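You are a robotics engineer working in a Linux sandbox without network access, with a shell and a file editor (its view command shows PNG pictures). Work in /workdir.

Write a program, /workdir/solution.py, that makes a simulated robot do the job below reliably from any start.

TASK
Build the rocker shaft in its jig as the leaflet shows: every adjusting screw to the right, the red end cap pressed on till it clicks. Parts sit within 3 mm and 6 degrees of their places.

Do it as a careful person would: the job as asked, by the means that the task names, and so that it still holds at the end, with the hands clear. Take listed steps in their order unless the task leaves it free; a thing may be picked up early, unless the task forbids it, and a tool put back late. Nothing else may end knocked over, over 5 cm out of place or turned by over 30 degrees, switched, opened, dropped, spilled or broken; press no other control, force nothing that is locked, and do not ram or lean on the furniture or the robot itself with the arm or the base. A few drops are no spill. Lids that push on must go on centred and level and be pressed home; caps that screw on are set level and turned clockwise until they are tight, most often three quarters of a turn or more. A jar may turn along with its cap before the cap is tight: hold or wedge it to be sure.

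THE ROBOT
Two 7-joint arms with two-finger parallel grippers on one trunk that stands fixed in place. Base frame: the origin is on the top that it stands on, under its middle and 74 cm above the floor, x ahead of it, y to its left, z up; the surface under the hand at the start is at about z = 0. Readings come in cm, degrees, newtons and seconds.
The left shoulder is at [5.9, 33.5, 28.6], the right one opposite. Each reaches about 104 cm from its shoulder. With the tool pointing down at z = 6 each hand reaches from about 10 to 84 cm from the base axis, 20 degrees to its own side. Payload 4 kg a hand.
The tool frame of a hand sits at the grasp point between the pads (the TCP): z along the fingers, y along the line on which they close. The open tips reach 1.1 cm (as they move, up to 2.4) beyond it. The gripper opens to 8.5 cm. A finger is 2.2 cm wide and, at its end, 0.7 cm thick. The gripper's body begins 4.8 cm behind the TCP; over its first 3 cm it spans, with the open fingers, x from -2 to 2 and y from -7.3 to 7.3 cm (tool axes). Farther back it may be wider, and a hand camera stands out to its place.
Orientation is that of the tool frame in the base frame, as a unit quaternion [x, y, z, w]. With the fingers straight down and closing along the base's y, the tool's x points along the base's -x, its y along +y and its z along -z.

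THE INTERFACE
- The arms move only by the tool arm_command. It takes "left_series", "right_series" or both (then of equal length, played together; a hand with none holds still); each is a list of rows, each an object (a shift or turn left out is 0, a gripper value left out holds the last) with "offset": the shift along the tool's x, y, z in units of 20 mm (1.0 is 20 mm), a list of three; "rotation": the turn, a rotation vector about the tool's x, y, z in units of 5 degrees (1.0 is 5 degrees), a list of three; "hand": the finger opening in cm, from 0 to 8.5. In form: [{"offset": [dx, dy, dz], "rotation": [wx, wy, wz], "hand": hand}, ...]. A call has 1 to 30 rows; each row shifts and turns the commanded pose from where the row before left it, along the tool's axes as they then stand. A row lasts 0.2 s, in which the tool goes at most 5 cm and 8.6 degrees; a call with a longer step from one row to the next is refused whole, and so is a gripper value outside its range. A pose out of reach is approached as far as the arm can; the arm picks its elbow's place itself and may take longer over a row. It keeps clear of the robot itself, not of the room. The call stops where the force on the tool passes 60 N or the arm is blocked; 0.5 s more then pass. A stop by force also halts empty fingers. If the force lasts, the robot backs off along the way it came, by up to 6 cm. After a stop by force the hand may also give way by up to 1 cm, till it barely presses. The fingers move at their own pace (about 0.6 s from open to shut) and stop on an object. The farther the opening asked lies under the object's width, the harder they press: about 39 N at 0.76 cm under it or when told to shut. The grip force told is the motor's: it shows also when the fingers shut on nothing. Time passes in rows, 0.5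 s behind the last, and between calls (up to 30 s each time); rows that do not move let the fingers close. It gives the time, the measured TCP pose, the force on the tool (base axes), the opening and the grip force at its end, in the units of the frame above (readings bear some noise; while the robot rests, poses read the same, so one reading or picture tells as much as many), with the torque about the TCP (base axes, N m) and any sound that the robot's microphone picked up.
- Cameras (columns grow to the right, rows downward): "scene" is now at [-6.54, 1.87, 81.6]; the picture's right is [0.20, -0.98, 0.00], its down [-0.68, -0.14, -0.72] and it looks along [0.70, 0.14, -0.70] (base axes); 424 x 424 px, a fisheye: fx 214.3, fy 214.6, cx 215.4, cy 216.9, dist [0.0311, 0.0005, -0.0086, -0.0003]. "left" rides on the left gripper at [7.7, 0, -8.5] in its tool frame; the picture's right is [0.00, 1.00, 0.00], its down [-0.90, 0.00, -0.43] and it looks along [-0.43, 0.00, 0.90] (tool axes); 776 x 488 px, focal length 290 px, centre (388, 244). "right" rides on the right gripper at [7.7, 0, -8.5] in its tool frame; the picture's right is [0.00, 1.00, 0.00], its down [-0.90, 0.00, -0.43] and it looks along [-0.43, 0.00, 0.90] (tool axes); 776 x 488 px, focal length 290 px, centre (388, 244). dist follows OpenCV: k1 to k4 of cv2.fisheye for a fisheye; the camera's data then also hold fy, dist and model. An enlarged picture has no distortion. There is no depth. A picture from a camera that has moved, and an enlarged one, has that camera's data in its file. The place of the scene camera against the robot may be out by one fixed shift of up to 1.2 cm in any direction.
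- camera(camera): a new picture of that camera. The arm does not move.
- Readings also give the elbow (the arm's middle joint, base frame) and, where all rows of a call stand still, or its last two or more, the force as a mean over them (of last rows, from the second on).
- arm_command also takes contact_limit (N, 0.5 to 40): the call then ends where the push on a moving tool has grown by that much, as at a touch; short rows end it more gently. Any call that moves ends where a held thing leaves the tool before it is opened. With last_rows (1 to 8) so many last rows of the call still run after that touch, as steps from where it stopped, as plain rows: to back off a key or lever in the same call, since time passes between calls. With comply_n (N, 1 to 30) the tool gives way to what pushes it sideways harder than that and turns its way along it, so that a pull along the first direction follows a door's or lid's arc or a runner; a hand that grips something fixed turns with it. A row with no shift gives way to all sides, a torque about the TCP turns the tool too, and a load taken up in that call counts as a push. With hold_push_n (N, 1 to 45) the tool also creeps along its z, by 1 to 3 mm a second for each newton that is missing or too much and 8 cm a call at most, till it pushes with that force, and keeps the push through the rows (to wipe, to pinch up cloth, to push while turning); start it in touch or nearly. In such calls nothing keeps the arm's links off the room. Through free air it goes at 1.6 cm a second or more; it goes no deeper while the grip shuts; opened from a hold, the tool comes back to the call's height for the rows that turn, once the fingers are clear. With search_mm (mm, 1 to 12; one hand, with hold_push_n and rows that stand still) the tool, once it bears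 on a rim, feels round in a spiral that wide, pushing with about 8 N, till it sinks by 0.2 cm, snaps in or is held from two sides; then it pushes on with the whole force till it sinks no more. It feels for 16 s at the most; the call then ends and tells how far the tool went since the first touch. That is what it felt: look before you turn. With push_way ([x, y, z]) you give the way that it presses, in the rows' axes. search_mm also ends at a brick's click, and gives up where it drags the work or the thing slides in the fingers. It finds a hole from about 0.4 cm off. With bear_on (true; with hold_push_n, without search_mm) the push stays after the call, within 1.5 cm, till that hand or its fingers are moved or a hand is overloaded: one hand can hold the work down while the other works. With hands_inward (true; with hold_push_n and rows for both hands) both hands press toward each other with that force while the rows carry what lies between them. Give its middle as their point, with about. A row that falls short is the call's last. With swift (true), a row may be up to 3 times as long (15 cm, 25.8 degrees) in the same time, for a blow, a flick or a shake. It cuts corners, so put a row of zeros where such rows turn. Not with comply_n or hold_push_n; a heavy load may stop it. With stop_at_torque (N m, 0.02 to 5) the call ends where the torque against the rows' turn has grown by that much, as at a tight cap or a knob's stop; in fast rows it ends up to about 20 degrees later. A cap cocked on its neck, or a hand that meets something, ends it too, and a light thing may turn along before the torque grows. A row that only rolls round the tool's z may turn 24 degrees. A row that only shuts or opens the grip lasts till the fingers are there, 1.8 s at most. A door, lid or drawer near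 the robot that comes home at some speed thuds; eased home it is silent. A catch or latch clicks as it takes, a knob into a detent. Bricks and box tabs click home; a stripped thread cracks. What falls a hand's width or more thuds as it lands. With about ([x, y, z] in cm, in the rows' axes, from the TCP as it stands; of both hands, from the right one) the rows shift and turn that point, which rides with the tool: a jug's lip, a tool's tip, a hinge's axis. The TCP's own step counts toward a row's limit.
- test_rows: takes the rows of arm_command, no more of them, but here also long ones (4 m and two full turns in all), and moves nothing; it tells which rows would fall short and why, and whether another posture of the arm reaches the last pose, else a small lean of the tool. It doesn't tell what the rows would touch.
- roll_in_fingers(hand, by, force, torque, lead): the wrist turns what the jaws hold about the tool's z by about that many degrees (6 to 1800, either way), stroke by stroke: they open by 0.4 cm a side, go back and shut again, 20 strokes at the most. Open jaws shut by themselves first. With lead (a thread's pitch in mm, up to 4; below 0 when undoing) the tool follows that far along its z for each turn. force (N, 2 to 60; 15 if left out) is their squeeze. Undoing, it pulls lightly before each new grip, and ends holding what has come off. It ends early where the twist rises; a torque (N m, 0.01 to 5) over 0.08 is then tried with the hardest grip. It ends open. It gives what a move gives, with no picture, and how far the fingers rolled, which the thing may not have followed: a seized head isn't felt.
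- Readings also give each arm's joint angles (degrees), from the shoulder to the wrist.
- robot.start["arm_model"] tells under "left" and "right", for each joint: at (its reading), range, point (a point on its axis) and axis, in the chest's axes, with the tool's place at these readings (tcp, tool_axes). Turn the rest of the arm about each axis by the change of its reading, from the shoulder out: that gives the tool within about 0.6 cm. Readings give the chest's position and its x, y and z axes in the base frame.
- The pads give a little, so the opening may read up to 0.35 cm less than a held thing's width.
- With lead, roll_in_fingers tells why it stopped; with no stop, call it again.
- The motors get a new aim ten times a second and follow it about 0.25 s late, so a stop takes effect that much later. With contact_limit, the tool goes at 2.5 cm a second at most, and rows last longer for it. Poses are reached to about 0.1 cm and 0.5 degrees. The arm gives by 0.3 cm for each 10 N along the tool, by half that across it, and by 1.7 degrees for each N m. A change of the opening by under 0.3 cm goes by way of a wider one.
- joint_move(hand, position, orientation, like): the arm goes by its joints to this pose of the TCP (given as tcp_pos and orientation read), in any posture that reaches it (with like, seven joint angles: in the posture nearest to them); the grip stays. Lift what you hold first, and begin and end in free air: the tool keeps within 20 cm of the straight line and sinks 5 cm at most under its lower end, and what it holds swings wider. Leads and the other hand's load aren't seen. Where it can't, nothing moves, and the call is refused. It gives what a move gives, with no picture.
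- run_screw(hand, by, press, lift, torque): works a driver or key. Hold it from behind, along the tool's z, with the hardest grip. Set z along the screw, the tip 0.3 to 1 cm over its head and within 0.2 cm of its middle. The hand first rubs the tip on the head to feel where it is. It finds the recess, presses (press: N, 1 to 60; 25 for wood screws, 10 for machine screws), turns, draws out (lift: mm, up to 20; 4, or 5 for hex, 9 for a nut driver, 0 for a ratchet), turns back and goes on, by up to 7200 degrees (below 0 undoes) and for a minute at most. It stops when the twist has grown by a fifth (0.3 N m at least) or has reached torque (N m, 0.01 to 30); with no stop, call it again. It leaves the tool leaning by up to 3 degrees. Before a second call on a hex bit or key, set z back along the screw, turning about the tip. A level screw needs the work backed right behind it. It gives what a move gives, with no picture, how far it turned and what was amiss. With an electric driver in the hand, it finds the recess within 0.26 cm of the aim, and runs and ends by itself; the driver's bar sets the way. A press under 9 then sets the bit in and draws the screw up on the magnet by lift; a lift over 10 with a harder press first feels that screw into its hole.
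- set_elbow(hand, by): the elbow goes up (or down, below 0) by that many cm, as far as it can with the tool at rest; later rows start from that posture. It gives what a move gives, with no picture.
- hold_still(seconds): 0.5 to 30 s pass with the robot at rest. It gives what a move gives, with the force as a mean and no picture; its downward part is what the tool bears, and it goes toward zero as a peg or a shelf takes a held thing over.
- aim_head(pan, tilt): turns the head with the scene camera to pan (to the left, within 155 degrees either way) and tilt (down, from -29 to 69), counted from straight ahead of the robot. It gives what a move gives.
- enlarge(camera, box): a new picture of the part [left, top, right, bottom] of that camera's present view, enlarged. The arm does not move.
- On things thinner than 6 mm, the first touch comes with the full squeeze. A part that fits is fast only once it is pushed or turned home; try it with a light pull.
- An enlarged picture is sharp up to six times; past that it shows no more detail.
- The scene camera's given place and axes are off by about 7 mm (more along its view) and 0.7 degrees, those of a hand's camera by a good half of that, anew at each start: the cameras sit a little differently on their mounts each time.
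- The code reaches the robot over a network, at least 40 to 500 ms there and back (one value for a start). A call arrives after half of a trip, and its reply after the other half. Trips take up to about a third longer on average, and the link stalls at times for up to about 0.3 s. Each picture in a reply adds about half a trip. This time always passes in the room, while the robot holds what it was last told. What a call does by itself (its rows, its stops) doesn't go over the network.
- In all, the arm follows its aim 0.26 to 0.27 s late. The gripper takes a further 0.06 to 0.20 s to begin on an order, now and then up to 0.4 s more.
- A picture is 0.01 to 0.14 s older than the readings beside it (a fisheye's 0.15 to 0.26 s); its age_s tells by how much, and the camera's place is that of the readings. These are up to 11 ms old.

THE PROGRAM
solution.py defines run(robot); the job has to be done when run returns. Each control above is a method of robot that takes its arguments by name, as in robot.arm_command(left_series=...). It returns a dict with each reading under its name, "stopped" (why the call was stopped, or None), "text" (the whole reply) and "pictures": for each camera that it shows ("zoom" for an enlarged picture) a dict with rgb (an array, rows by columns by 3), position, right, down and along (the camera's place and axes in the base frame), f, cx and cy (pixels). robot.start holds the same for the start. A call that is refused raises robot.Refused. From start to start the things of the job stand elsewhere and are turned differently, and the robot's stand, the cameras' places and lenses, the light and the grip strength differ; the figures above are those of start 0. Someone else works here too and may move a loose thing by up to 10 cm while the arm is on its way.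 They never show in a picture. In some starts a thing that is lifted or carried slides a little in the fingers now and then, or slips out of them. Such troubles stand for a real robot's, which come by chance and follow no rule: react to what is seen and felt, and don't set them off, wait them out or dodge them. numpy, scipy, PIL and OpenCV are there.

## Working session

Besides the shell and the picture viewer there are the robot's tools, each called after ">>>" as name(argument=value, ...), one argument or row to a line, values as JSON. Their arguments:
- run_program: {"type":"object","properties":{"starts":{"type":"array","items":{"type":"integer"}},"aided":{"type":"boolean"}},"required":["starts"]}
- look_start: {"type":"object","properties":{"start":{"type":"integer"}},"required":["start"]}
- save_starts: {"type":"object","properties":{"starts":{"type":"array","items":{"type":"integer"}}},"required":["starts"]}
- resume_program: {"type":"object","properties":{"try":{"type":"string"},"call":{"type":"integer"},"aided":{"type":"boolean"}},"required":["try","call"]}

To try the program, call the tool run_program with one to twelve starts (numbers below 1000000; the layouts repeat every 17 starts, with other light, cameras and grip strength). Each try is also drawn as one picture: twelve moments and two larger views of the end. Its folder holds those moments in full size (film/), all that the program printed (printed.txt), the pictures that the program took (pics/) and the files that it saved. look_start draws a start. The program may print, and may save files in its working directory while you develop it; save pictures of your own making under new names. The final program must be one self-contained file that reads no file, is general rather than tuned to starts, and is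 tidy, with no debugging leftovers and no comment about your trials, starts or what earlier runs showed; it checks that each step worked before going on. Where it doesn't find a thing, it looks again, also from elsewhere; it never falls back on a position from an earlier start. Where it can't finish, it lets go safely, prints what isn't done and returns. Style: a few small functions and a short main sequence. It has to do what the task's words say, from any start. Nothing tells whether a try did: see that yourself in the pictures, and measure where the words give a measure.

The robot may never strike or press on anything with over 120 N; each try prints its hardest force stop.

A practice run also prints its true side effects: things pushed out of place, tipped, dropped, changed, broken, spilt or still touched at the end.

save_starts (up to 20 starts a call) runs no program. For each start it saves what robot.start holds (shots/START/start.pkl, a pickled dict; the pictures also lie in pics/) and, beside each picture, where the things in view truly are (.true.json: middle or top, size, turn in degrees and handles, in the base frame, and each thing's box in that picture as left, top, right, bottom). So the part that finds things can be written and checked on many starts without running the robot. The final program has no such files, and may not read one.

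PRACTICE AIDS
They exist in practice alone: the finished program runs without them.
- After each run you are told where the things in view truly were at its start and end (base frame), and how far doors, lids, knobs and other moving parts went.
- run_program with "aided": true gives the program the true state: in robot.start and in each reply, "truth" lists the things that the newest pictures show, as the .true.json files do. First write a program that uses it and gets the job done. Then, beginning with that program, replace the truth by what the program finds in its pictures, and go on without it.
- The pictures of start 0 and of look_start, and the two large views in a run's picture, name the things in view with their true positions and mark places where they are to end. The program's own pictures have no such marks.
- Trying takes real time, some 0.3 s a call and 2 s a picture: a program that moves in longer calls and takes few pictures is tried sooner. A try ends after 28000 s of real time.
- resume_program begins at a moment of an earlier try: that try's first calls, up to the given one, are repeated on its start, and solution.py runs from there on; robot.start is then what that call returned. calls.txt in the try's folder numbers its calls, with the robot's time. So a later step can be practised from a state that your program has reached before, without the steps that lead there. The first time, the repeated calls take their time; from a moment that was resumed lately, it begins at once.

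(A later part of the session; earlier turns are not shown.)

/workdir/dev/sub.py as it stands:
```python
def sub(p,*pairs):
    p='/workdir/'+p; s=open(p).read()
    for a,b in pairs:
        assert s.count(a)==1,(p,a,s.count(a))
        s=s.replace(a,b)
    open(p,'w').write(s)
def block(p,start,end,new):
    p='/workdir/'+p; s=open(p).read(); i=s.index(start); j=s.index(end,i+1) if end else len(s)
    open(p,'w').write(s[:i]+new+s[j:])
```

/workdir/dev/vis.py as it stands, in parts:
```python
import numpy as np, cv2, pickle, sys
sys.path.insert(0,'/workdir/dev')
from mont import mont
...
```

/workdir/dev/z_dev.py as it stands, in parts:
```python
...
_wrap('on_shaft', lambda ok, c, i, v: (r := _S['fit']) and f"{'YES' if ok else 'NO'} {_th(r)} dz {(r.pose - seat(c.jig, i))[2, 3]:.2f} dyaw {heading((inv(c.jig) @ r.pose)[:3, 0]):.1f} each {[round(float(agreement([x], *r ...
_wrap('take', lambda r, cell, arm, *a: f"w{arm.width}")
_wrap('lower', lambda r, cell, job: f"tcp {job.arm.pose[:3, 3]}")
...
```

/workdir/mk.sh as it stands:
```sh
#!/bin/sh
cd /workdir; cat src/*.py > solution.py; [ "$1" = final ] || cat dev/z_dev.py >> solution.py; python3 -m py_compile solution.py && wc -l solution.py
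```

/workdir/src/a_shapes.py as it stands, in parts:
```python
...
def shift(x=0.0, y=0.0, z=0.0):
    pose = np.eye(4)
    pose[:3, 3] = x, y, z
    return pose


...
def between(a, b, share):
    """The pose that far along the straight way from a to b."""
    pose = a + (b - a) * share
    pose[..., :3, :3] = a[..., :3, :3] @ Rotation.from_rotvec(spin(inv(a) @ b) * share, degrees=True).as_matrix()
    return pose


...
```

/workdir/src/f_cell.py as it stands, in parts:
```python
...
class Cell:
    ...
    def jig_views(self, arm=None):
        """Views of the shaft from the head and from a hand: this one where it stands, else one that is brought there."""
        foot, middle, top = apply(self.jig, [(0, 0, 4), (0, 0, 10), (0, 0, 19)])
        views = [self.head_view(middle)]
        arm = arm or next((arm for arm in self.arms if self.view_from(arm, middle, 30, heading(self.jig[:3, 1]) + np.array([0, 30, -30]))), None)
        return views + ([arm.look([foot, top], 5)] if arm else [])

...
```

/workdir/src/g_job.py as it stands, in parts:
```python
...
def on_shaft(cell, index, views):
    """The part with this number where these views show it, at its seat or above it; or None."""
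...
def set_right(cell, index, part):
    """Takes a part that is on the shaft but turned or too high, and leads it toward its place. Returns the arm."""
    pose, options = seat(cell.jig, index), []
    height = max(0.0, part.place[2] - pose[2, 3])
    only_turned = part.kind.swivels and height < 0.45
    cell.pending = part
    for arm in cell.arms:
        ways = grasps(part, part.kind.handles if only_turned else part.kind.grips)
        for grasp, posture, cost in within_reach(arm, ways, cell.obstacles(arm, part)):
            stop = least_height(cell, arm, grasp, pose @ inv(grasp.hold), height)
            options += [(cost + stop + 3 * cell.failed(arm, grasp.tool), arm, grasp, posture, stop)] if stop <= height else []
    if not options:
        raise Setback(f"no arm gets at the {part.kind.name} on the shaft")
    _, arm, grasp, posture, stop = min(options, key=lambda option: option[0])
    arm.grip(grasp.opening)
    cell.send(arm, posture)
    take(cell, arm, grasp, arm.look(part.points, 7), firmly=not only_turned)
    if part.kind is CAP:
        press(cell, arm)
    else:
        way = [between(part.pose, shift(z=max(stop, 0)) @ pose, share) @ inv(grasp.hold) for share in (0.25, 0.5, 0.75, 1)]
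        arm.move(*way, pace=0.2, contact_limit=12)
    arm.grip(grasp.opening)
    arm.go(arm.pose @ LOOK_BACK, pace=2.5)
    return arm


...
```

```bash
cd /workdir && cut -c1-210 runs/019_start36/dev.txt | grep -v "examine\|take w\|lower tcp" | head -70
```

```text
[8 1s] survey ['jig', 'wall', 'leaflet', 'bin', 'shaft holder', 'washer holder'] sha[41 16  9] exh[  4 -11   1] inl[35 27  1] exh[ 12 -19   1] ped[ 42 -23   1] end[ 31 -15   1] spa[31 -9  1] was[ 39 -11   2] wa
[20 67s] calibrate right jig [ 31.06   4.09   0.   -90.2    0.  ] mount [ 0.04 -0.06  0.76] [-0.2   0.27  0.19] (1.3)
[31 104s] calibrate left jig [ 31.05   4.09   0.   -89.9    0.  ] mount [ 0.41 -0.14 -0.13] [ 0.16 -0.25 -0.14] (1.2)
[40 114s] survey ['jig', 'wall', 'leaflet', 'bin', 'shaft holder', 'washer holder'] sha[41 17  9] exh[  3 -10   1] exh[ 11 -19   1] inl[34 28  1] ped[ 41 -22   1] end[ 30 -15   1] inl[37 40  1] was[ 38 -10   2]
[40 114s] choose_job l cost 1.5 lean 0>0 w1.6 z21 q[  25   13    0  102    0   65 -129] (0.6)
[44 135s] choose_job l cost 1.5 lean 0>0 w1.6 z21 q[  25   13    0  102    0   65 -130] (0.3)
[54 147s] measure_hold w1.6 d[ 0.02  0.01 -0.03] rot[ 0.28 -0.12 -0.  ] part [31.15  3.84 13.84 60.41  0.28] TRUE [31.1, 3.8, 13.8] -119.0 0 (0.2)
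[66 161s] on_shaft YES shaft [ 31.07   4.1   10.14 -90.05   0.15] c0.68 TRUE [31.0, 4.0, 10.1] -120.0 0 dz 0.04 dyaw -0.0 each [0.72, 0.63] (0.1)
[66 161s] choose_job l cost 1.1 lean 0>0 w2.78 z6 q[53 40  0 81  0 59 37] (0.5)
[71 176s] choose_job l cost 1.1 lean 0>0 w2.78 z6 q[52 40 -2 81  1 59 36] (0.3)
[80 187s] measure_hold w2.68 d[ 0.   -0.01 -0.31] rot[-0.12 -0.73  0.  ] part [31.08  3.99 20.45  0.08  1.1 ] TRUE [31.1, 3.9, 20.5] -60.0 1 (0.1)
[92 201s] on_shaft YES washer [ 31.04   4.07   4.52 -90.05   0.22] c0.66 TRUE [31.0, 4.0, 4.5] -51.0 0 dz 0.02 dyaw 0.0 each [0.64, 0.67] (0.6)
[92 201s] choose_job r cost 1.7 lean 0>0 w2.55 z6 q[ 65  59   0  43   0  78 -53] (0.5)
[99 219s] choose_job r cost 1.7 lean 0>0 w2.55 z6 q[ 65  59   0  43   0  78 -53] (0.1)
[108 233s] measure_hold w2.53 d[ 0.2   0.05 -0.03] rot[-0.02 -0.55 -0.4 ] part [ 30.92   4.37  20.71 -89.77   0.68] TRUE [30.8, 4.8, 20.7] -90.0 0 (0.2)
[117 246s] on_shaft YES inlet rocker [ 31.05   4.09   5.51 -91.59   0.34] c0.54 TRUE [30.9, 4.5, 5.5] -91.0 0 dz 0.01 dyaw -1.5 each [0.57, 0.5] (2.4)
[117 246s] choose_job l cost 2.3 lean 0>0 w3.8 z6 q[60 56  0 50  0 74 91] (0.6)
[123 264s] choose_job l cost 2.3 lean 0>0 w3.8 z6 q[59 56 -2 50  2 74 91] (0.1)
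[132 279s] measure_hold w3.82 d[ 0.14 -0.06  0.08] rot[-0.11  0.3   0.26] part [ 31.27   4.2   20.97 -90.61   0.43] TRUE [32.0, 4.1, 21.0] -91.0 0 (0.2)
[142 294s] on_shaft YES pedestal [ 31.06   4.09   7.27 -91.59   0.42] c0.53 TRUE [31.8, 4.0, 7.3] -91.0 0 dz -0.03 dyaw -1.5 each [0.5, 0.64] (1.0)
[142 294s] choose_job l cost 3.0 lean 20>20 w2.55 z6 q[ 72  50   1  67 -16  77 -43] (0.6)
[145 300s] choose_job l cost 3.0 lean 20>20 w2.55 z6 q[ 72  50   1  67 -16  77 -43] (0.2)
[154 312s] measure_hold w2.51 d[-0.13 -0.01 -0.03] rot[-0.06 -0.48  0.2 ] part [ 31.28   4.16  20.72 -90.11   0.43] TRUE [31.2, 4.3, 20.7] -90.0 0 (0.3)
[165 328s] on_shaft YES exhaust rocker [ 31.03   4.09   9.11 -91.36   0.27] c0.62 TRUE [30.9, 4.3, 9.1] -91.0 0 dz 0.01 dyaw -1.3 each [0.62, 0.63] (2.2)
[165 328s] choose_job l cost 0.6 lean 0>0 w2.28 z6 q[60 34  0 95  0 51 45] (0.7)
[169 337s] choose_job l cost 0.6 lean 0>0 w2.28 z6 q[58 34 -3 95  2 51 43] (0.3)
[179 350s] measure_hold w2.29 d[-0.02 -0.    0.02] rot[-0.12 -0.13 -0.  ] part [30.71  4.17 21.15  0.05  0.32] TRUE [30.7, 4.1, 21.1] 60.0 0 (0.1)
[191 365s] on_shaft YES spacer [ 31.04   4.08  11.06 -90.05   0.23] c0.64 TRUE [31.0, 4.0, 11.0] 66.0 0 dz 0.06 dyaw 0.0 each [0.65, 0.64] (0.5)
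[191 365s] choose_job l cost 2.5 lean 0>0 w2.55 z9 q[-50  27 -50 123  31  43 -26] (0.5)
[195 374s] choose_job l cost 2.0 lean 0>0 w2.55 z9 q[-49  26 -48 124  29  42 -23] (0.1)
[205 386s] arm_command STOP stopped in row 2 (left hand): the held thing left the tool; the commanded pose is now the measured one 
[205 386s] >>> Setback: the inlet rocker slipped out.
[215 395s] survey ['jig', 'wall', 'leaflet', 'bin', 'shaft holder', 'washer holder'] exh[  3 -10   1] ped[54 20  1] end[ 30 -15   1] inl[37 40  1] was[ 41 -15   2] (5.0)
[219 408s] agreement shaft 0.66 12.5 (0.0)
[219 408s] on_shaft NO inlet rocker [ 31.06   4.08  12.88 -40.92   0.32] c0.24 TRUE [30.9, 4.5, 5.5] -91.0 0 dz -0.02 dyaw 49.1 each [0.28, 0.2] (1.7)
[219 408s] choose_job l cost 2.5 lean 0>0 w2.55 z9 q[-51  27 -50 124  31  43 -28] (0.5)
[223 418s] choose_job l cost 2.0 lean 0>0 w2.55 z9 q[-49  26 -48 124  29  42 -26] (0.1)
[232 432s] measure_hold w2.5 d[-0.03  0.03 -0.05] rot[-0.06 -0.54 -0.38] part [ 30.86   4.12  20.82 -90.1    0.87] TRUE [30.8, 4.5, 20.8] -90.0 0 (0.3)
[242 446s] on_shaft YES inlet rocker [ 31.05   4.09  12.93 -89.93   0.02] c0.57 TRUE [30.9, 4.5, 12.9] -90.0 0 dz 0.03 dyaw 0.1 each [0.56, 0.59] (1.6)
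[242 446s] choose_job l cost 2.2 lean 0>0 w3.8 z6 q[  13   34    0   95    0   51 -133] (0.4)
[246 454s] choose_job l cost 2.2 lean 0>0 w3.8 z6 q[  14   34    1   96   -1   50 -130] (0.1)
[255 468s] measure_hold w3.8 d[-0.04 -0.08  0.03] rot[0.1  0.01 0.11] part [ 31.07   4.14  20.86 -89.77   0.27] TRUE [31.8, 4.1, 20.9] -90.0 0 (0.1)
[266 483s] on_shaft YES pedestal [ 31.08   4.08  14.68 -90.44   0.64] c0.62 TRUE [31.8, 4.0, 14.7] -90.0 1 dz -0.02 dyaw -0.4 each [0.55, 0.71] (0.6)
[266 483s] choose_job l cost 5.5 lean 0>0 w7.1 z5 q[ 93  30   0 105   0  45 -34] (0.4)
[271 492s] choose_job l cost 5.3 lean 0>0 w7.1 z5 q[ 93  30  -1 105   1  45 -35] (0.1)
[281 507s] measure_hold w7.07 d[ 0.02 -0.03 -0.02] rot[ 0.73 -0.51 -0.1 ] part [ 31.02   4.24  20.89 -89.56   0.89] TRUE [30.9, 4.5, 20.9] -90.0 1 (0.3)
[292 520s] on_shaft YES exhaust rocker [ 31.07   4.07  16.49 -90.32   0.19] c0.67 TRUE [31.0, 4.2, 16.5] -90.0 0 dz -0.01 dyaw -0.3 each [0.65, 0.7] (1.2)
[292 520s] choose_job l cost 1.3 lean 0>0 w2.78 z6 q[54 47  0 67  0 66 36] (0.6)
[295 528s] choose_job l cost 1.3 lean 0>0 w2.78 z6 q[55 47  2 67 -2 66 22] (0.4)
[305 541s] measure_hold w2.78 d[ 0.1  -0.05  0.03] rot[0.91 0.43 0.  ] part [31.1   3.99 19.95 -0.13  0.79] TRUE [31.1, 4.0, 19.9] -61.0 1 (0.1)
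[313 550s] on_shaft YES washer [ 31.03   4.1   17.49 -90.05   0.21] c0.63 TRUE [31.0, 4.0, 17.5] -61.0 0 dz -0.01 dyaw -0.0 each [0.6, 0.67] (0.3)
[313 550s] choose_job l cost 0.7 lean 0>0 w2.56 z6 q[ 64  40   0  84   0  57 -19] (0.6)
[317 557s] choose_job l cost 0.7 lean 0>0 w2.56 z6 q[ 64  40   0  84   0  57 -19] (0.3)
[326 570s] measure_hold w2.56 d[ 0.05 -0.06  0.  ] rot[ 0.01  0.06 -0.  ] part [31.04  4.02 20.39 -0.03  0.12] TRUE [31.0, 3.9, 20.4] 166.0 0 (0.1)
[330 575s] measure_hold w2.56 d[ 0.01 -0.06  0.  ] rot[0.21 0.   0.  ] part [31.12  4.2  20.25  0.33  0.35] TRUE [31.1, 4.1, 20.3] 166.0 1 (0.1)
[333 581s] arm_command STOP None ['heard: snap']
[337 584s] on_shaft YES end cap [ 31.04   4.06  18.59 -90.05   0.02] c0.66 TRUE [31.0, 4.0, 18.5] 166.0 0 dz 0.09 dyaw 0.0 each [0.58, 0.72] (0.2)
[340 588s] on_shaft YES inlet rocker [ 31.03   4.08   5.54 -91.34   0.01] c0.59 TRUE [30.9, 4.5, 5.5] -91.0 0 dz 0.04 dyaw -1.3 each [0.46, 0.47] (0.9)
[340 588s] on_shaft YES exhaust rocker [ 31.03   4.08   9.14 -91.3    0.34] c0.63 TRUE [30.9, 4.2, 9.1] -91.0 0 dz 0.04 dyaw -1.3 each [0.56, 0.42] (1.0)
[340 588s] on_shaft YES inlet rocker [ 31.05   4.06  12.92 -89.9    0.07] c0.60 TRUE [30.9, 4.5, 12.9] -90.0 0 dz 0.02 dyaw 0.1 each [0.5, 0.38] (1.0)
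[340 588s] on_shaft YES exhaust rocker [ 31.03   4.08  16.53 -90.22   0.25] c0.69 TRUE [30.9, 4.2, 16.5] -90.0 0 dz 0.03 dyaw -0.2 each [0.62, 0.57] (1.0)
[340 588s] >>> The rocker shaft is built.
[344 602s] END
```

>>> run_program(
  starts=[52,54,56,57,58,59,60,61],
  aided=true,
)

```text
start 52: the program ran to its end; ended at 726 s after 366 calls; force stops 0; side effects: none; picture: runs/020_start52/film.png
truly, at the start (base frame, cm): rocker shaft middle [43.7, 11.2, 9.1], turned -85.0 degrees; thrust washer middle [41.2, -24.9, 1.8], turned -77.0 degrees; inlet rocker middle [17.5, 27.5, 0.8], turned 70.0 degrees; rocker pedestal middle [31.5, 32.3, 1.0], turned -161.0 degrees; exhaust rocker middle [21.9, -27.1, 0.8], turned 83.0 degrees; spacer tube middle [19.2, -4.8, 1.1], turned -69.0 degrees; inlet rocker middle [31.9, 15.4, 0.8], turned 140.0 degrees; rocker pedestal middle [34.3, -34.6, 1.0], turned -84.0 degrees; exhaust rocker middle [22.9, -36.5, 0.8], turned 43.0 degrees; thrust washer middle [42.4, -30.4, 1.8], turned -77.0 degrees; end cap middle [45.0, -13.2, 0.7], turned -107.0 degrees; leaflet middle [61.7, -26.7, 13.3], turned -99.0 degrees; washer holder middle [41.8, -27.6, 1.1], turned -77.0 degrees; shaft holder middle [43.7, 11.2, 1.5], turned -85.0 degrees
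truly, at the end (base frame, cm): rocker shaft middle [31.0, -6.0, 10.1], turned -91.0 degrees; thrust washer middle [31.0, -6.0, 4.5], turned -81.0 degrees; inlet rocker middle [30.9, -5.5, 12.9], turned -90.0 degrees; rocker pedestal middle [31.8, -6.0, 14.7], turned -90.0 degrees; exhaust rocker middle [30.9, -5.7, 9.1], turned -91.0 degrees; spacer tube middle [31.0, -6.0, 11.0], turned -75.0 degrees; inlet rocker middle [30.9, -5.5, 5.5], turned -90.0 degrees; rocker pedestal middle [31.8, -6.0, 7.3], turned -90.0 degrees; exhaust rocker middle [30.9, -5.7, 16.5], turned -90.0 degrees; thrust washer middle [31.0, -6.0, 17.5], turned -76.0 degrees; end cap middle [31.0, -6.0, 18.5], turned -108.0 degrees
The rocker shaft is built.

start 54: the program ran to its end; ended at 606 s after 335 calls; force stops 0; side effects: none; picture: runs/020_start54/film.png
truly, at the start (base frame, cm): rocker shaft middle [43.8, 22.2, 9.1], turned -79.0 degrees; thrust washer middle [35.0, -7.7, 1.8], turned -95.0 degrees; inlet rocker middle [28.0, 24.4, 0.8], turned -163.0 degrees; rocker pedestal middle [14.4, 7.0, 1.0], turned 155.0 degrees; exhaust rocker middle [11.7, -1.4, 0.8], turned 33.0 degrees; inlet rocker middle [17.5, 27.8, 0.8], turned -6.0 degrees; rocker pedestal middle [16.3, -23.4, 1.0], turned -95.0 degrees; exhaust rocker middle [3.3, -14.0, 0.8], turned -117.0 degrees; thrust washer middle [34.5, -13.2, 1.8], turned -95.0 degrees; end cap middle [28.5, -7.8, 0.7], turned -14.0 degrees; leaflet middle [51.6, -15.9, 13.3], turned -85.0 degrees; washer holder middle [34.7, -10.4, 1.1], turned -95.0 degrees; shaft holder middle [43.8, 22.2, 1.5], turned -79.0 degrees; blue bench bin middle [64.0, 56.0, 3.8], turned -87.0 degrees
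truly, at the end (base frame, cm): rocker shaft middle [26.0, 9.0, 10.1], turned -90.0 degrees; inlet rocker middle [25.9, 9.5, 5.5], turned -90.0 degrees; rocker pedestal middle [26.8, 9.0, 7.3], turned -90.0 degrees; exhaust rocker middle [25.9, 9.2, 9.1], turned -89.0 degrees; inlet rocker middle [25.9, 9.5, 12.9], turned -90.0 degrees; rocker pedestal middle [26.8, 9.0, 14.7], turned -90.0 degrees; exhaust rocker middle [25.9, 9.3, 16.5], turned -90.0 degrees; thrust washer middle [26.0, 9.0, 17.5], turned -93.0 degrees; end cap middle [26.0, 9.0, 18.5], turned -17.0 degrees
The rocker shaft is built.

start 56: the program ran to its end; ended at 263 s after 130 calls; force stops 0; side effects: rk inlet5 is still touched; picture: runs/020_start56/film.png
truly, at the start (base frame, cm): rocker shaft middle [23.8, -1.9, 9.1], turned -49.0 degrees; thrust washer middle [52.1, -19.9, 1.8], turned -34.0 degrees; inlet rocker middle [7.7, 7.3, 0.8], turned -39.0 degrees; rocker pedestal middle [-4.1, -10.1, 1.0], turned -17.0 degrees; exhaust rocker middle [50.8, -33.5, 0.8], turned -141.0 degrees; spacer tube middle [29.4, 9.1, 1.1], turned 25.0 degrees; inlet rocker middle [11.2, -25.2, 0.8], turned -30.0 degrees; rocker pedestal middle [28.7, -30.6, 1.0], turned 70.0 degrees; exhaust rocker middle [50.5, -53.5, 0.8], turned -28.0 degrees; thrust washer middle [56.8, -23.1, 1.8], turned -34.0 degrees; end cap middle [43.8, -11.3, 0.7], turned -134.0 degrees; shaft holder middle [23.8, -1.9, 1.5], turned -49.0 degrees; leaflet middle [75.3, -12.5, 13.3], turned -34.0 degrees; washer holder middle [54.5, -21.5, 1.1], turned -34.0 degrees
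truly, at the end (base frame, cm): rocker shaft middle [33.2, -17.7, 10.1], turned -45.0 degrees; thrust washer middle [33.3, -17.7, 4.5], turned -15.0 degrees; inlet rocker middle [7.7, 7.3, 0.8], turned -39.0 degrees; rocker pedestal middle [-4.1, -10.1, 1.0], turned -17.0 degrees; exhaust rocker middle [50.8, -33.5, 0.8], turned -141.0 degrees; spacer tube middle [29.4, 9.1, 1.1], turned 25.0 degrees; inlet rocker middle [32.9, -17.3, 5.5], turned -53.0 degrees; rocker pedestal middle [28.7, -30.6, 1.0], turned 70.0 degrees; exhaust rocker middle [50.5, -53.5, 0.8], turned -28.0 degrees; thrust washer middle [56.8, -23.1, 1.8], turned -33.0 degrees; end cap middle [43.8, -11.3, 0.7], turned -134.0 degrees; shaft holder middle [23.8, -1.8, 1.5], turned -49.0 degrees; washer holder middle [54.4, -21.5, 1.1], turned -33.0 degrees; leaflet middle [75.3, -12.5, 13.3], turned -34.0 degrees; blue bench bin middle [26.9, 42.4, 3.8], turned -42.0 degrees

  File "solution.py", line 1582, in g
    s = show(r, *a, **k)
TypeError: <lambda>() got an unexpected keyword argument 'firmly'

start 57: the program ran to its end; ended at 748 s after 405 calls; force stops 0; side effects: none; picture: runs/020_start57/film.png
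truly, at the start (base frame, cm): rocker shaft middle [48.4, 14.6, 9.1], turned -112.0 degrees; thrust washer middle [41.6, -7.3, 1.8], turned -83.0 degrees; inlet rocker middle [7.6, 19.9, 0.8], turned 30.0 degrees; rocker pedestal middle [14.5, 8.6, 1.0], turned 94.0 degrees; exhaust rocker middle [26.0, -26.9, 0.8], turned 85.0 degrees; spacer tube middle [20.5, 20.2, 1.1], turned 26.0 degrees; inlet rocker middle [35.2, 15.3, 0.8], turned 28.0 degrees; rocker pedestal middle [22.8, -18.4, 1.0], turned 68.0 degrees; exhaust rocker middle [33.7, -39.6, 0.8], turned -15.0 degrees; thrust washer middle [42.4, -12.8, 1.8], turned -83.0 degrees; end cap middle [33.3, -16.1, 0.7], turned 136.0 degrees; leaflet middle [61.3, -23.9, 13.3], turned -92.0 degrees; washer holder middle [42.0, -10.0, 1.1], turned -83.0 degrees; shaft holder middle [48.4, 14.6, 1.5], turned -112.0 degrees
truly, at the end (base frame, cm): rocker shaft middle [31.0, -1.0, 10.1], turned -120.0 degrees; thrust washer middle [31.0, -1.0, 4.5], turned -89.0 degrees; inlet rocker middle [30.9, -0.5, 12.9], turned -90.0 degrees; rocker pedestal middle [31.8, -1.0, 7.3], turned -90.0 degrees; exhaust rocker middle [30.9, -0.7, 9.1], turned -90.0 degrees; spacer tube middle [31.0, -1.0, 11.0], turned -112.0 degrees; inlet rocker middle [30.9, -0.5, 5.5], turned -90.0 degrees; rocker pedestal middle [31.8, -1.0, 14.7], turned -90.0 degrees; exhaust rocker middle [30.9, -0.8, 16.5], turned -90.0 degrees; thrust washer middle [31.0, -1.0, 17.5], turned -78.0 degrees; end cap middle [31.0, -1.0, 18.5], turned 146.0 degrees
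Setback: the spacer slipped out.
Setback: the exhaust rocker slipped out.
Setback: the end cap slipped out.
The rocker shaft is built.

start 58: the program ran to its end; ended at 580 s after 327 calls; force stops 0; side effects: none; picture: runs/020_start58/film.png
truly, at the start (base frame, cm): rocker shaft middle [38.9, 13.8, 9.1], turned -65.0 degrees; thrust washer middle [45.8, -20.6, 1.8], turned -93.0 degrees; inlet rocker middle [37.6, 33.6, 0.8], turned 13.0 degrees; rocker pedestal middle [27.8, 25.6, 1.0], turned -100.0 degrees; exhaust rocker middle [19.3, -18.3, 0.8], turned 133.0 degrees; inlet rocker middle [19.1, -1.9, 0.8], turned 135.0 degrees; rocker pedestal middle [40.2, -39.2, 1.0], turned 29.0 degrees; exhaust rocker middle [21.8, -34.4, 0.8], turned 62.0 degrees; thrust washer middle [45.5, -26.2, 1.8], turned -93.0 degrees; end cap middle [35.4, -22.6, 0.7], turned -84.0 degrees; shaft holder middle [38.9, 13.8, 1.5], turned -65.0 degrees; leaflet middle [65.9, -20.9, 13.3], turned -96.0 degrees; washer holder middle [45.6, -23.4, 1.1], turned -93.0 degrees
truly, at the end (base frame, cm): rocker shaft middle [31.0, -6.0, 10.1], turned -60.0 degrees; thrust washer middle [31.0, -6.0, 4.5], turned -88.0 degrees; inlet rocker middle [30.9, -5.5, 12.9], turned -90.0 degrees; rocker pedestal middle [31.8, -6.0, 7.3], turned -90.0 degrees; exhaust rocker middle [30.9, -5.8, 9.1], turned -90.0 degrees; spacer tube middle [31.0, -6.0, 11.0], turned -18.0 degrees; inlet rocker middle [30.9, -5.5, 5.5], turned -90.0 degrees; rocker pedestal middle [31.8, -6.0, 14.7], turned -90.0 degrees; exhaust rocker middle [31.0, -5.7, 16.5], turned -90.0 degrees; thrust washer middle [31.0, -6.0, 17.5], turned -95.0 degrees; end cap middle [31.0,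 -6.0, 18.5], turned -82.0 degrees
The rocker shaft is built.

start 59: the program ran to its end; ended at 568 s after 324 calls; force stops 0; side effects: none; picture: runs/020_start59/film.png
truly, at the start (base frame, cm): rocker shaft middle [47.2, 15.6, 9.1], turned -122.0 degrees; thrust washer middle [47.3, -12.5, 1.8], turned -116.0 degrees; inlet rocker middle [27.7, 32.2, 0.8], turned -98.0 degrees; rocker pedestal middle [13.5, 17.9, 1.0], turned -15.0 degrees; exhaust rocker middle [21.7, -24.8, 0.8], turned -132.0 degrees; inlet rocker middle [25.6, 14.5, 0.8], turned 105.0 degrees; rocker pedestal middle [26.9, -12.0, 1.0], turned 158.0 degrees; exhaust rocker middle [39.5, -34.5, 0.8], turned -172.0 degrees; thrust washer middle [44.8, -17.5, 1.8], turned -116.0 degrees; end cap middle [28.5, -24.2, 0.7], turned -87.0 degrees; shaft holder middle [47.2, 15.6, 1.5], turned -122.0 degrees; leaflet middle [64.3, -26.7, 13.3], turned -86.0 degrees; washer holder middle [46.1, -15.0, 1.1], turned -116.0 degrees
truly, at the end (base frame, cm): rocker shaft middle [31.0, -1.0, 10.1], turned -121.0 degrees; thrust washer middle [31.0, -0.9, 4.5], turned -122.0 degrees; inlet rocker middle [31.0, -0.5, 12.9], turned -90.0 degrees; rocker pedestal middle [31.8, -1.0, 14.7], turned -90.0 degrees; exhaust rocker middle [30.9, -0.7, 9.1], turned -90.0 degrees; spacer tube middle [31.0, -1.0, 11.0], turned 42.0 degrees; inlet rocker middle [31.0, -0.5, 5.5], turned -91.0 degrees; rocker pedestal middle [31.8, -1.0, 7.3], turned -90.0 degrees; exhaust rocker middle [30.9, -0.7, 16.5], turned -91.0 degrees; thrust washer middle [31.0, -1.0, 17.5], turned -117.0 degrees; end cap middle [31.0, -1.0, 18.5], turned -89.0 degrees
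The rocker shaft is built.

start 60: the program ran to its end; ended at 632 s after 345 calls; force stops 0; side effects: none; picture: runs/020_start60/film.png
truly, at the start (base frame, cm): rocker shaft middle [42.9, 23.1, 9.1], turned -79.0 degrees; thrust washer middle [42.9, -5.4, 1.8], turned -62.0 degrees; inlet rocker middle [23.5, 32.0, 0.8], turned -145.0 degrees; rocker pedestal middle [45.0, 11.7, 1.0], turned 137.0 degrees; exhaust rocker middle [22.0, -17.1, 0.8], turned 132.0 degrees; spacer tube middle [20.0, 4.2, 1.1], turned 27.0 degrees; inlet rocker middle [21.4, 22.8, 0.8], turned -118.0 degrees; rocker pedestal middle [38.4, -19.7, 1.0], turned -152.0 degrees; exhaust rocker middle [23.0, -35.8, 0.8], turned 54.0 degrees; thrust washer middle [45.5, -10.3, 1.8], turned -62.0 degrees; end cap middle [29.5, -5.8, 0.7], turned -117.0 degrees; shaft holder middle [42.9, 23.1, 1.5], turned -79.0 degrees; washer holder middle [44.2, -7.9, 1.1], turned -62.0 degrees; blue bench bin middle [69.0, 51.0, 3.8], turned -87.0 degrees; leaflet middle [65.1, -22.6, 13.3], turned -88.0 degrees
truly, at the end (base frame, cm): rocker shaft middle [31.0, 4.0, 10.1], turned -90.0 degrees; thrust washer middle [31.0, 4.0, 4.5], turned -55.0 degrees; inlet rocker middle [30.9, 4.5, 12.9], turned -90.0 degrees; rocker pedestal middle [31.8, 4.0, 7.3], turned -90.0 degrees; exhaust rocker middle [31.0, 4.3, 9.1], turned -90.0 degrees; inlet rocker middle [31.0, 4.5, 5.5], turned -90.0 degrees; rocker pedestal middle [31.8, 4.0, 14.7], turned -90.0 degrees; exhaust rocker middle [30.9, 4.2, 16.5], turned -90.0 degrees; thrust washer middle [31.0, 4.0, 17.5], turned -61.0 degrees; end cap middle [31.0, 4.0, 18.5], turned -118.0 degrees
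Setback: the exhaust rocker slipped out.
The rocker shaft is built.

start 61: the program ran to its end; ended at 520 s after 307 calls; force stops 0; side effects: none; picture: runs/020_start61/film.png
truly, at the start (base frame, cm): rocker shaft middle [48.2, 9.9, 9.1], turned -105.0 degrees; thrust washer middle [33.1, -7.3, 1.8], turned -87.0 degrees; inlet rocker middle [34.3, 31.8, 0.8], turned 168.0 degrees; rocker pedestal middle [44.4, 40.0, 1.0], turned -161.0 degrees; exhaust rocker middle [11.1, -5.8, 0.8], turned -177.0 degrees; inlet rocker middle [27.3, 21.8, 0.8], turned -79.0 degrees; rocker pedestal middle [14.9, 1.7, 1.0], turned 37.0 degrees; exhaust rocker middle [8.8, -22.2, 0.8], turned 22.0 degrees; thrust washer middle [33.4, -12.9, 1.8], turned -87.0 degrees; end cap middle [42.5, -21.6, 0.7], turned 165.0 degrees; leaflet middle [61.2, -22.7, 13.3], turned -104.0 degrees; washer holder middle [33.3, -10.1, 1.1], turned -87.0 degrees; shaft holder middle [48.2, 9.9, 1.5], turned -105.0 degrees; blue bench bin middle [69.0, 51.0, 3.8], turned -87.0 degrees
truly, at the end (base frame, cm): rocker shaft middle [31.0, 4.0, 10.1], turned -89.0 degrees; thrust washer middle [31.0, 4.0, 4.5], turned -85.0 degrees; inlet rocker middle [30.9, 4.5, 12.9], turned -90.0 degrees; rocker pedestal middle [31.8, 4.0, 14.7], turned -90.0 degrees; exhaust rocker middle [30.9, 4.3, 9.1], turned -89.0 degrees; inlet rocker middle [30.9, 4.5, 5.5], turned -90.0 degrees; rocker pedestal middle [31.8, 4.0, 7.3], turned -90.0 degrees; exhaust rocker middle [30.9, 4.2, 16.5], turned -90.0 degrees; thrust washer middle [31.0, 4.0, 17.5], turned -88.0 degrees; end cap middle [31.0, 4.0, 18.5], turned 164.0 degrees
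The rocker shaft is built.
```

```bash
cd /workdir && sed -i "s/_wrap('take', lambda r, cell, arm, \*a:/_wrap('take', lambda r, cell, arm, *a, **k:/" dev/z_dev.py && cut -c1-220 runs/020_start56/dev.txt | sed -n 1,40p; cat dev/calls.py
```

```text
[8 1s] survey ['jig', 'wall', 'leaflet', 'bin', 'shaft holder', 'washer holder'] sha[23  0  9] inl[ 11 -24   1] inl[7 9 1] exh[ 49 -32   1] ped[ 28 -29   1] exh[ 50 -51   1] ped[-5 -9  1] end[43 -9  1] was[ 51 -18   2] s
[17 46s] calibrate left jig [ 33.26 -17.7    0.   -44.62   0.  ] mount [-0.08  0.21 -0.85] [-0.17 -0.15 -0.28] (1.3)
[28 85s] calibrate right jig [ 33.24 -17.74   0.   -45.52   0.  ] mount [ 0.13 -0.14 -0.56] [-0.15  0.03  0.32] (1.3)
[37 94s] survey ['jig', 'wall', 'leaflet', 'bin', 'shaft holder', 'washer holder'] sha[24 -2  9] inl[ 12 -25   1] inl[8 7 1] exh[ 51 -34   1] ped[ 29 -31   1] exh[ 51 -54   1] ped[ -5 -11   1] end[ 44 -11   1] was[ 52 -2
[37 94s] choose_job l cost 1.1 lean 0>0 w1.6 z21 q[ 63  14   0 100   0  65 -14] (0.6)
[41 112s] examine shaft [23.87 -1.92  9.1  41.71  0.  ] c0.60 TRUE [23.8, -1.9, 9.1] -49.0 0 (0.1)
[41 112s] choose_job l cost 1.1 lean 0>0 w1.6 z21 q[ 61  15  -2 100   0  66 -15] (0.3)
[47 120s] take w1.6 (0.1)
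[51 124s] measure_hold w1.6 d[-0.1  -0.01 -0.21] rot[-0.51 -0.07  0.  ] part [ 33.36 -17.53  14.13  45.08   0.58] TRUE [33.3, -17.5, 14.2] -45.0 0 (0.2)
[58 135s] lower tcp [ 33.23 -17.81  16.17] (0.2)
[62 139s] on_shaft YES shaft [ 33.28 -17.71  10.1  -45.07   0.07] c0.63 TRUE [33.2, -17.7, 10.1] -45.0 0 dz -0.00 dyaw 0.0 each [0.64, 0.6] (0.2)
[62 139s] choose_job r cost 1.6 lean 0>0 w2.78 z8 q[ 15  33   0  94   0  53 -61] (1.1)
[68 154s] examine washer [ 52.14 -20.01   1.8    0.     0.  ] c0.58 TRUE [52.1, -19.9, 1.8] -34.0 0 (0.2)
[68 154s] choose_job r cost 1.6 lean 0>0 w2.78 z8 q[ 15  33   0  94   0  53 -61] (0.4)
[75 164s] take w2.75 (0.1)
[78 169s] measure_hold w2.75 d[-0.13  0.08 -0.04] rot[-0.37 -0.76 -0.  ] part [ 32.9  -17.69  19.98  14.63   0.85] TRUE [33.0, -17.6, 20.1] -19.0 0 (0.1)
[86 181s] lower tcp [ 33.43 -17.67  17.35] (0.2)
[90 185s] on_shaft YES washer [ 33.25 -17.72   4.5  -45.07   0.18] c0.69 TRUE [33.3, -17.7, 4.5] -14.0 0 dz 0.00 dyaw -0.0 each [0.69, 0.7] (0.9)
[90 185s] choose_job l cost 7.6 lean 33>33 w7.6 z5 q[ 70  36   5 111 -69  32 -65] (0.7)
[96 201s] examine inlet rocker [ 11.72 -25.43   0.8  -29.76   0.  ] c0.62 TRUE [11.2, -25.2, 0.8] -30.0 0 (0.9)
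[96 201s] choose_job l cost 7.6 lean 33>33 w7.6 z5 q[ 71  36   7 111 -71  32 -65] (0.2)
[103 212s] take w7.63 (0.3)
[106 218s] measure_hold w7.63 d[ 0.11 -0.02  0.03] rot[-0.1  -0.28  0.17] part [ 33.27 -17.59  20.71 -44.52   0.44] TRUE [32.8, -17.3, 20.7] -45.0 1 (0.3)
[114 232s] lower tcp [ 33.18 -17.08  13.16] (0.3)
[118 236s] on_shaft YES inlet rocker [ 33.2  -17.67   5.55 -49.64   0.38] c0.64 TRUE [32.8, -17.3, 5.5] -50.0 0 dz 0.05 dyaw -4.6 each [0.69, 0.52] (2.3)
[130 263s] >>> Traceback (most recent call last):
  File "solution.py", line 1626, in run
    _run(_Rec(robot))
    ~~~~^^^^^^^^^^^^^
  File "solution.py", line 1504, in run
    insist(cell, build_in, 12)
    ~~~~~~^^^^^^^^^^^^^^^^^^^^
  File "solution.py", line 1492, in insist
    return step(cell)
  File "solution.py", line 1457, in build_in
    part = on_shaft(cell, index, cell.jig_views(set_right(cell, index, part)))
                                                ~~~~~~~~~^^^^^^^^^^^^^^^^^^^
  File "solution.py", line 1581, in g
    r = f(*a, **k)
  File "solution.py", line 1435, in set_right
import pickle,sys,glob,numpy as np
from scipy.spatial.transform import Rotation as R
d=glob.glob(f'/workdir/runs/{sys.argv[1]}')[0]; L=pickle.load(open(d+'/log.pkl','rb'))
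for i in range(int(sys.argv[2]),min(int(sys.argv[3])+1,len(L))):
    n,kw,r=L[i]
    if isinstance(r,str): print(i,n,'REFUSED',r[:200]); continue
    h=kw.get('hand') or ('left' if 'left_series' in kw else 'right' if 'right_series' in kw else None)
    tr=r.get('truth') or []; tr=tr['things'] if isinstance(tr,dict) else tr
    t=[(x['centre'],x['yaw'],x['tilt']) for x in tr if len(sys.argv)>4 and sys.argv[4] in x['name']]
    if h and f'{h}_tcp_pos' in r:
        m=R.from_quat(r[f'{h}_orientation']).as_matrix()
        print(i,n[:5],h[0],len(kw.get(h+'_series',[])),kw.get('contact_limit',''),r['time_s'],r[f'{h}_tcp_pos'],'y%.1f l%.1f'%(np.degrees(np.arctan2(m[1,1],m[0,1])),np.degrees(np.arccos(-m[2,2]))),'F',r[f'{h}_force'],'w',r[f'{h}_width'],r[f'{h}_grasp_force'],(r['stopped'] or '')[:50],*t)
    else: print(i,n,r['text'][:150] if n=='test_rows' else '',*t)
```

```bash
cd /workdir && python3 dev/calls.py 020_start56 106 130 inlet | cut -c1-260; grep -h "on_shaft YES.*rocker" runs/019*/dev.txt runs/020*/dev.txt | awk '{for(i=1;i<=NF;i++) if($i=="dyaw") printf "%s ", $(i+1)}'; echo; grep -h "choose_job" runs/019*/dev.txt runs/020*/dev.txt | grep -o "lean [0-9>]* w[0-9.]*" | sort | uniq -c | sort -k4
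```

```text
106 enlarge  ([7.7, 7.3, 0.8], -39.0, 0) ([32.8, -17.3, 20.7], -45.0, 1)
107 arm_c l 1  219.8 [33.08, -17.2, 21.19] y-44.6 l32.7 F [0.5, -0.4, -0.9] w 7.63 43.0  ([7.7, 7.3, 0.8], -39.0, 0) ([32.8, -17.5, 19.8], -45.0, 0)
108 arm_c l 1  220.8 [33.08, -17.2, 21.23] y-44.5 l32.7 F [-0.2, -1.1, -1.7] w 7.63 43.3  ([7.7, 7.3, 0.8], -39.0, 0) ([32.8, -17.5, 19.9], -45.0, 0)
109 arm_c l 1  221.8 [33.07, -17.2, 21.18] y-44.6 l32.7 F [-0.2, 0.1, -1.9] w 7.63 43.1  ([7.7, 7.3, 0.8], -39.0, 0) ([32.8, -17.5, 19.8], -45.0, 0)
110 arm_c l 1  222.8 [33.06, -17.24, 21.09] y-44.6 l32.7 F [0.2, -0.2, -1.1] w 7.63 43.7  ([7.7, 7.3, 0.8], -39.0, 0) ([32.8, -17.5, 19.8], -45.0, 0)
111 arm_c l 1  223.9 [33.2, -17.08, 21.04] y-44.5 l32.6 F [-0.2, 0.3, -0.4] w 7.63 43.2  ([7.7, 7.3, 0.8], -39.0, 0) ([32.9, -17.4, 19.7], -45.0, 0)
112 arm_c l 1  224.9 [33.19, -17.09, 21.03] y-44.6 l32.7 F [1.2, 0.2, -2.2] w 7.63 43.3  ([7.7, 7.3, 0.8], -39.0, 0) ([32.9, -17.4, 19.7], -45.0, 0)
113 arm_c l 9 9 227.6 [33.24, -17.14, 20.0] y-44.5 l32.6 F [0.0, 0.3, -1.2] w 7.63 43.2  ([7.7, 7.3, 0.8], -39.0, 0) ([33.0, -17.4, 18.7], -45.0, 0)
114 arm_c l 18 12 232.0 [33.18, -17.08, 13.16] y-44.5 l32.6 F [-0.3, -0.4, -1.8] w 7.63 43.0  ([7.7, 7.3, 0.8], -39.0, 0) ([32.9, -17.3, 11.8], -45.0, 0)
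115 arm_c l 4  233.8 [33.18, -17.08, 13.19] y-44.6 l32.7 F [-1.0, 0.0, 0.8] w 8.17 0.1  ([7.7, 7.3, 0.8], -39.0, 0) ([32.8, -17.3, 5.5], -50.0, 0)
116 arm_c l 6  235.9 [33.34, -16.81, 25.95] y-44.5 l32.5 F [0.3, -0.3, -0.5] w 8.17 0.1  ([7.7, 7.3, 0.8], -39.0, 0) ([32.8, -17.3, 5.5], -50.0, 0)
117 enlarge  ([7.7, 7.3, 0.8], -39.0, 0) ([32.8, -17.3, 5.5], -50.0, 0)
118 enlarge  ([7.7, 7.3, 0.8], -39.0, 0) ([32.8, -17.3, 5.5], -50.0, 0)
119 arm_c r 1  240.6 [19.46, -56.38, 46.01] y-149.8 l0.1 F [-0.3, -0.1, 0.2] w 2.59 0.1  ([7.7, 7.3, 0.8], -39.0, 0) ([32.8, -17.3, 5.5], -50.0, 0)
120 joint l 0  244.8 [30.82, 28.88, 42.8] y-85.3 l8.5 F [0.8, 0.9, 0.4] w 8.17 0.2  ([7.7, 7.3, 0.8], -39.0, 0) ([32.8, -17.3, 5.5], -50.0, 0)
121 joint l 0  246.4 [32.99, 33.03, 45.96] y-89.9 l0.2 F [-0.1, 1.6, -0.6] w 8.17 0.1  ([7.7, 7.3, 0.8], -39.0, 0) ([32.8, -17.3, 5.5], -50.0, 0)
122 joint r 0  250.1 [36.36, -37.57, 34.1] y-58.0 l12.2 F [0.0, 0.2, -0.2] w 2.59 0.1  ([7.7, 7.3, 0.8], -39.0, 0) ([32.8, -17.3, 5.5], -50.0, 0)
123 joint r 0  253.7 [27.99, -11.08, 23.03] y40.4 l20.1 F [0.1, 0.0, 0.0] w 2.59 0.2  ([7.7, 7.3, 0.8], -39.0, 0) ([32.8, -17.3, 5.5], -50.0, 0)
124 joint r 0  255.3 [28.0, -11.05, 17.0] y40.3 l20.1 F [-0.1, 0.3, 0.7] w 2.59 0.0  ([7.7, 7.3, 0.8], -39.0, 0) ([32.8, -17.3, 5.5], -50.0, 0)
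125 enlarge  ([7.7, 7.3, 0.8], -39.0, 0) ([32.8, -17.3, 5.5], -50.0, 0)
126 arm_c r 4  257.4 [29.22, -12.78, 10.97] y40.4 l19.7 F [0.5, 0.5, -0.4] w 2.59 0.0  ([7.7, 7.3, 0.8], -39.0, 0) ([32.8, -17.3, 5.5], -50.0, 0)
127 enlarge  ([7.7, 7.3, 0.8], -39.0, 0) ([32.8, -17.3, 5.5], -50.0, 0)
128 arm_c r 1  259.2 [29.6, -13.0, 10.04] y40.3 l20.1 F [-0.1, 0.9, 0.0] w 2.59 0.0  ([7.7, 7.3, 0.8], -39.0, 0) ([32.8, -17.3, 5.5], -50.0, 0)
129 arm_c r 7 6 261.5 [30.46, -13.62, 7.52] y40.3 l20.1 F [0.0, -0.3, -1.0] w 2.59 0.0  ([7.7, 7.3, 0.8], -39.0, 0) ([32.8, -17.3, 5.5], -50.0, 0)
130 arm_c r 1  262.7 [30.45, -13.62, 7.54] y40.3 l20.1 F [0.1, -0.9, -0.8] w 1.42 3.0  ([7.7, 7.3, 0.8], -39.0, 0) ([32.9, -17.3, 5.5], -53.0, 0)
0.9 0.8 -0.1 -0.1 0.8 0.6 0.0 -0.7 -0.6 -0.8 0.2 -0.1 -0.6 -0.7 -0.2 -0.0 -1.5 -1.3 0.1 -0.3 -1.3 -1.3 0.1 -0.2 -0.4 1.0 -0.1 -0.2 -0.5 1.5 0.0 0.8 0.1 -1.2 0.2 0.1 0.1 -0.9 0.3 0.0 0.2 0.9 -0.1 -0.0 0.0 0.5 0.1 0.1 -4.6 0.2 0.3 0.1 0.2 0.3 0.4 0.2 0.1 0.7 0.7 -0.1 0.6 0.8 0.5 -0.2 0.5 -1.1 0.2 0.0 -0.3 -0.8 -0.2 -0.4 -1.0 -0.4 -0.4 0.5 -0.2 -0.1 -0.3 0.3 -0.3 -0.3 0.1 -0.0 -0.0 0.1 0.5 0.3 -0.1 
     24 lean 0>0 w1.6
      4 lean 20>20 w2.28
     22 lean 0>0 w2.28
      1 lean 0>1 w2.55
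      2 lean 45>45 w2.55
     22 lean 20>20 w2.55
     65 lean 0>0 w2.55
     26 lean 0>0 w2.56
     46 lean 0>0 w2.78
      2 lean 20>20 w3.8
     40 lean 0>0 w3.8
      2 lean 0>0 w4.4
      2 lean 0>0 w7.1
      2 lean 20>20 w7.6
      2 lean 33>33 w7.6
```

```bash
cd /workdir/dev && cat > /tmp/ed.py <<'EOF'
import sys; sys.path.insert(0,'/workdir/dev')
from sub import *
sub('src/g_job.py',('''        way = [between(part.pose, shift(z=max(stop, 0)) @ pose, share) @ inv(grasp.hold) for share in (0.25, 0.5, 0.75, 1)]
''','''        held = (on_shaft(cell, index, cell.jig_views(arm)) or part).pose
        way = [between(held, shift(z=max(stop, 0)) @ pose, share) @ inv(held) @ arm.pose for share in (0.25, 0.5, 0.75, 1)]
'''))
EOF
python3 /tmp/ed.py && cd /workdir && ./mk.sh
```

```text
1633 solution.py
```

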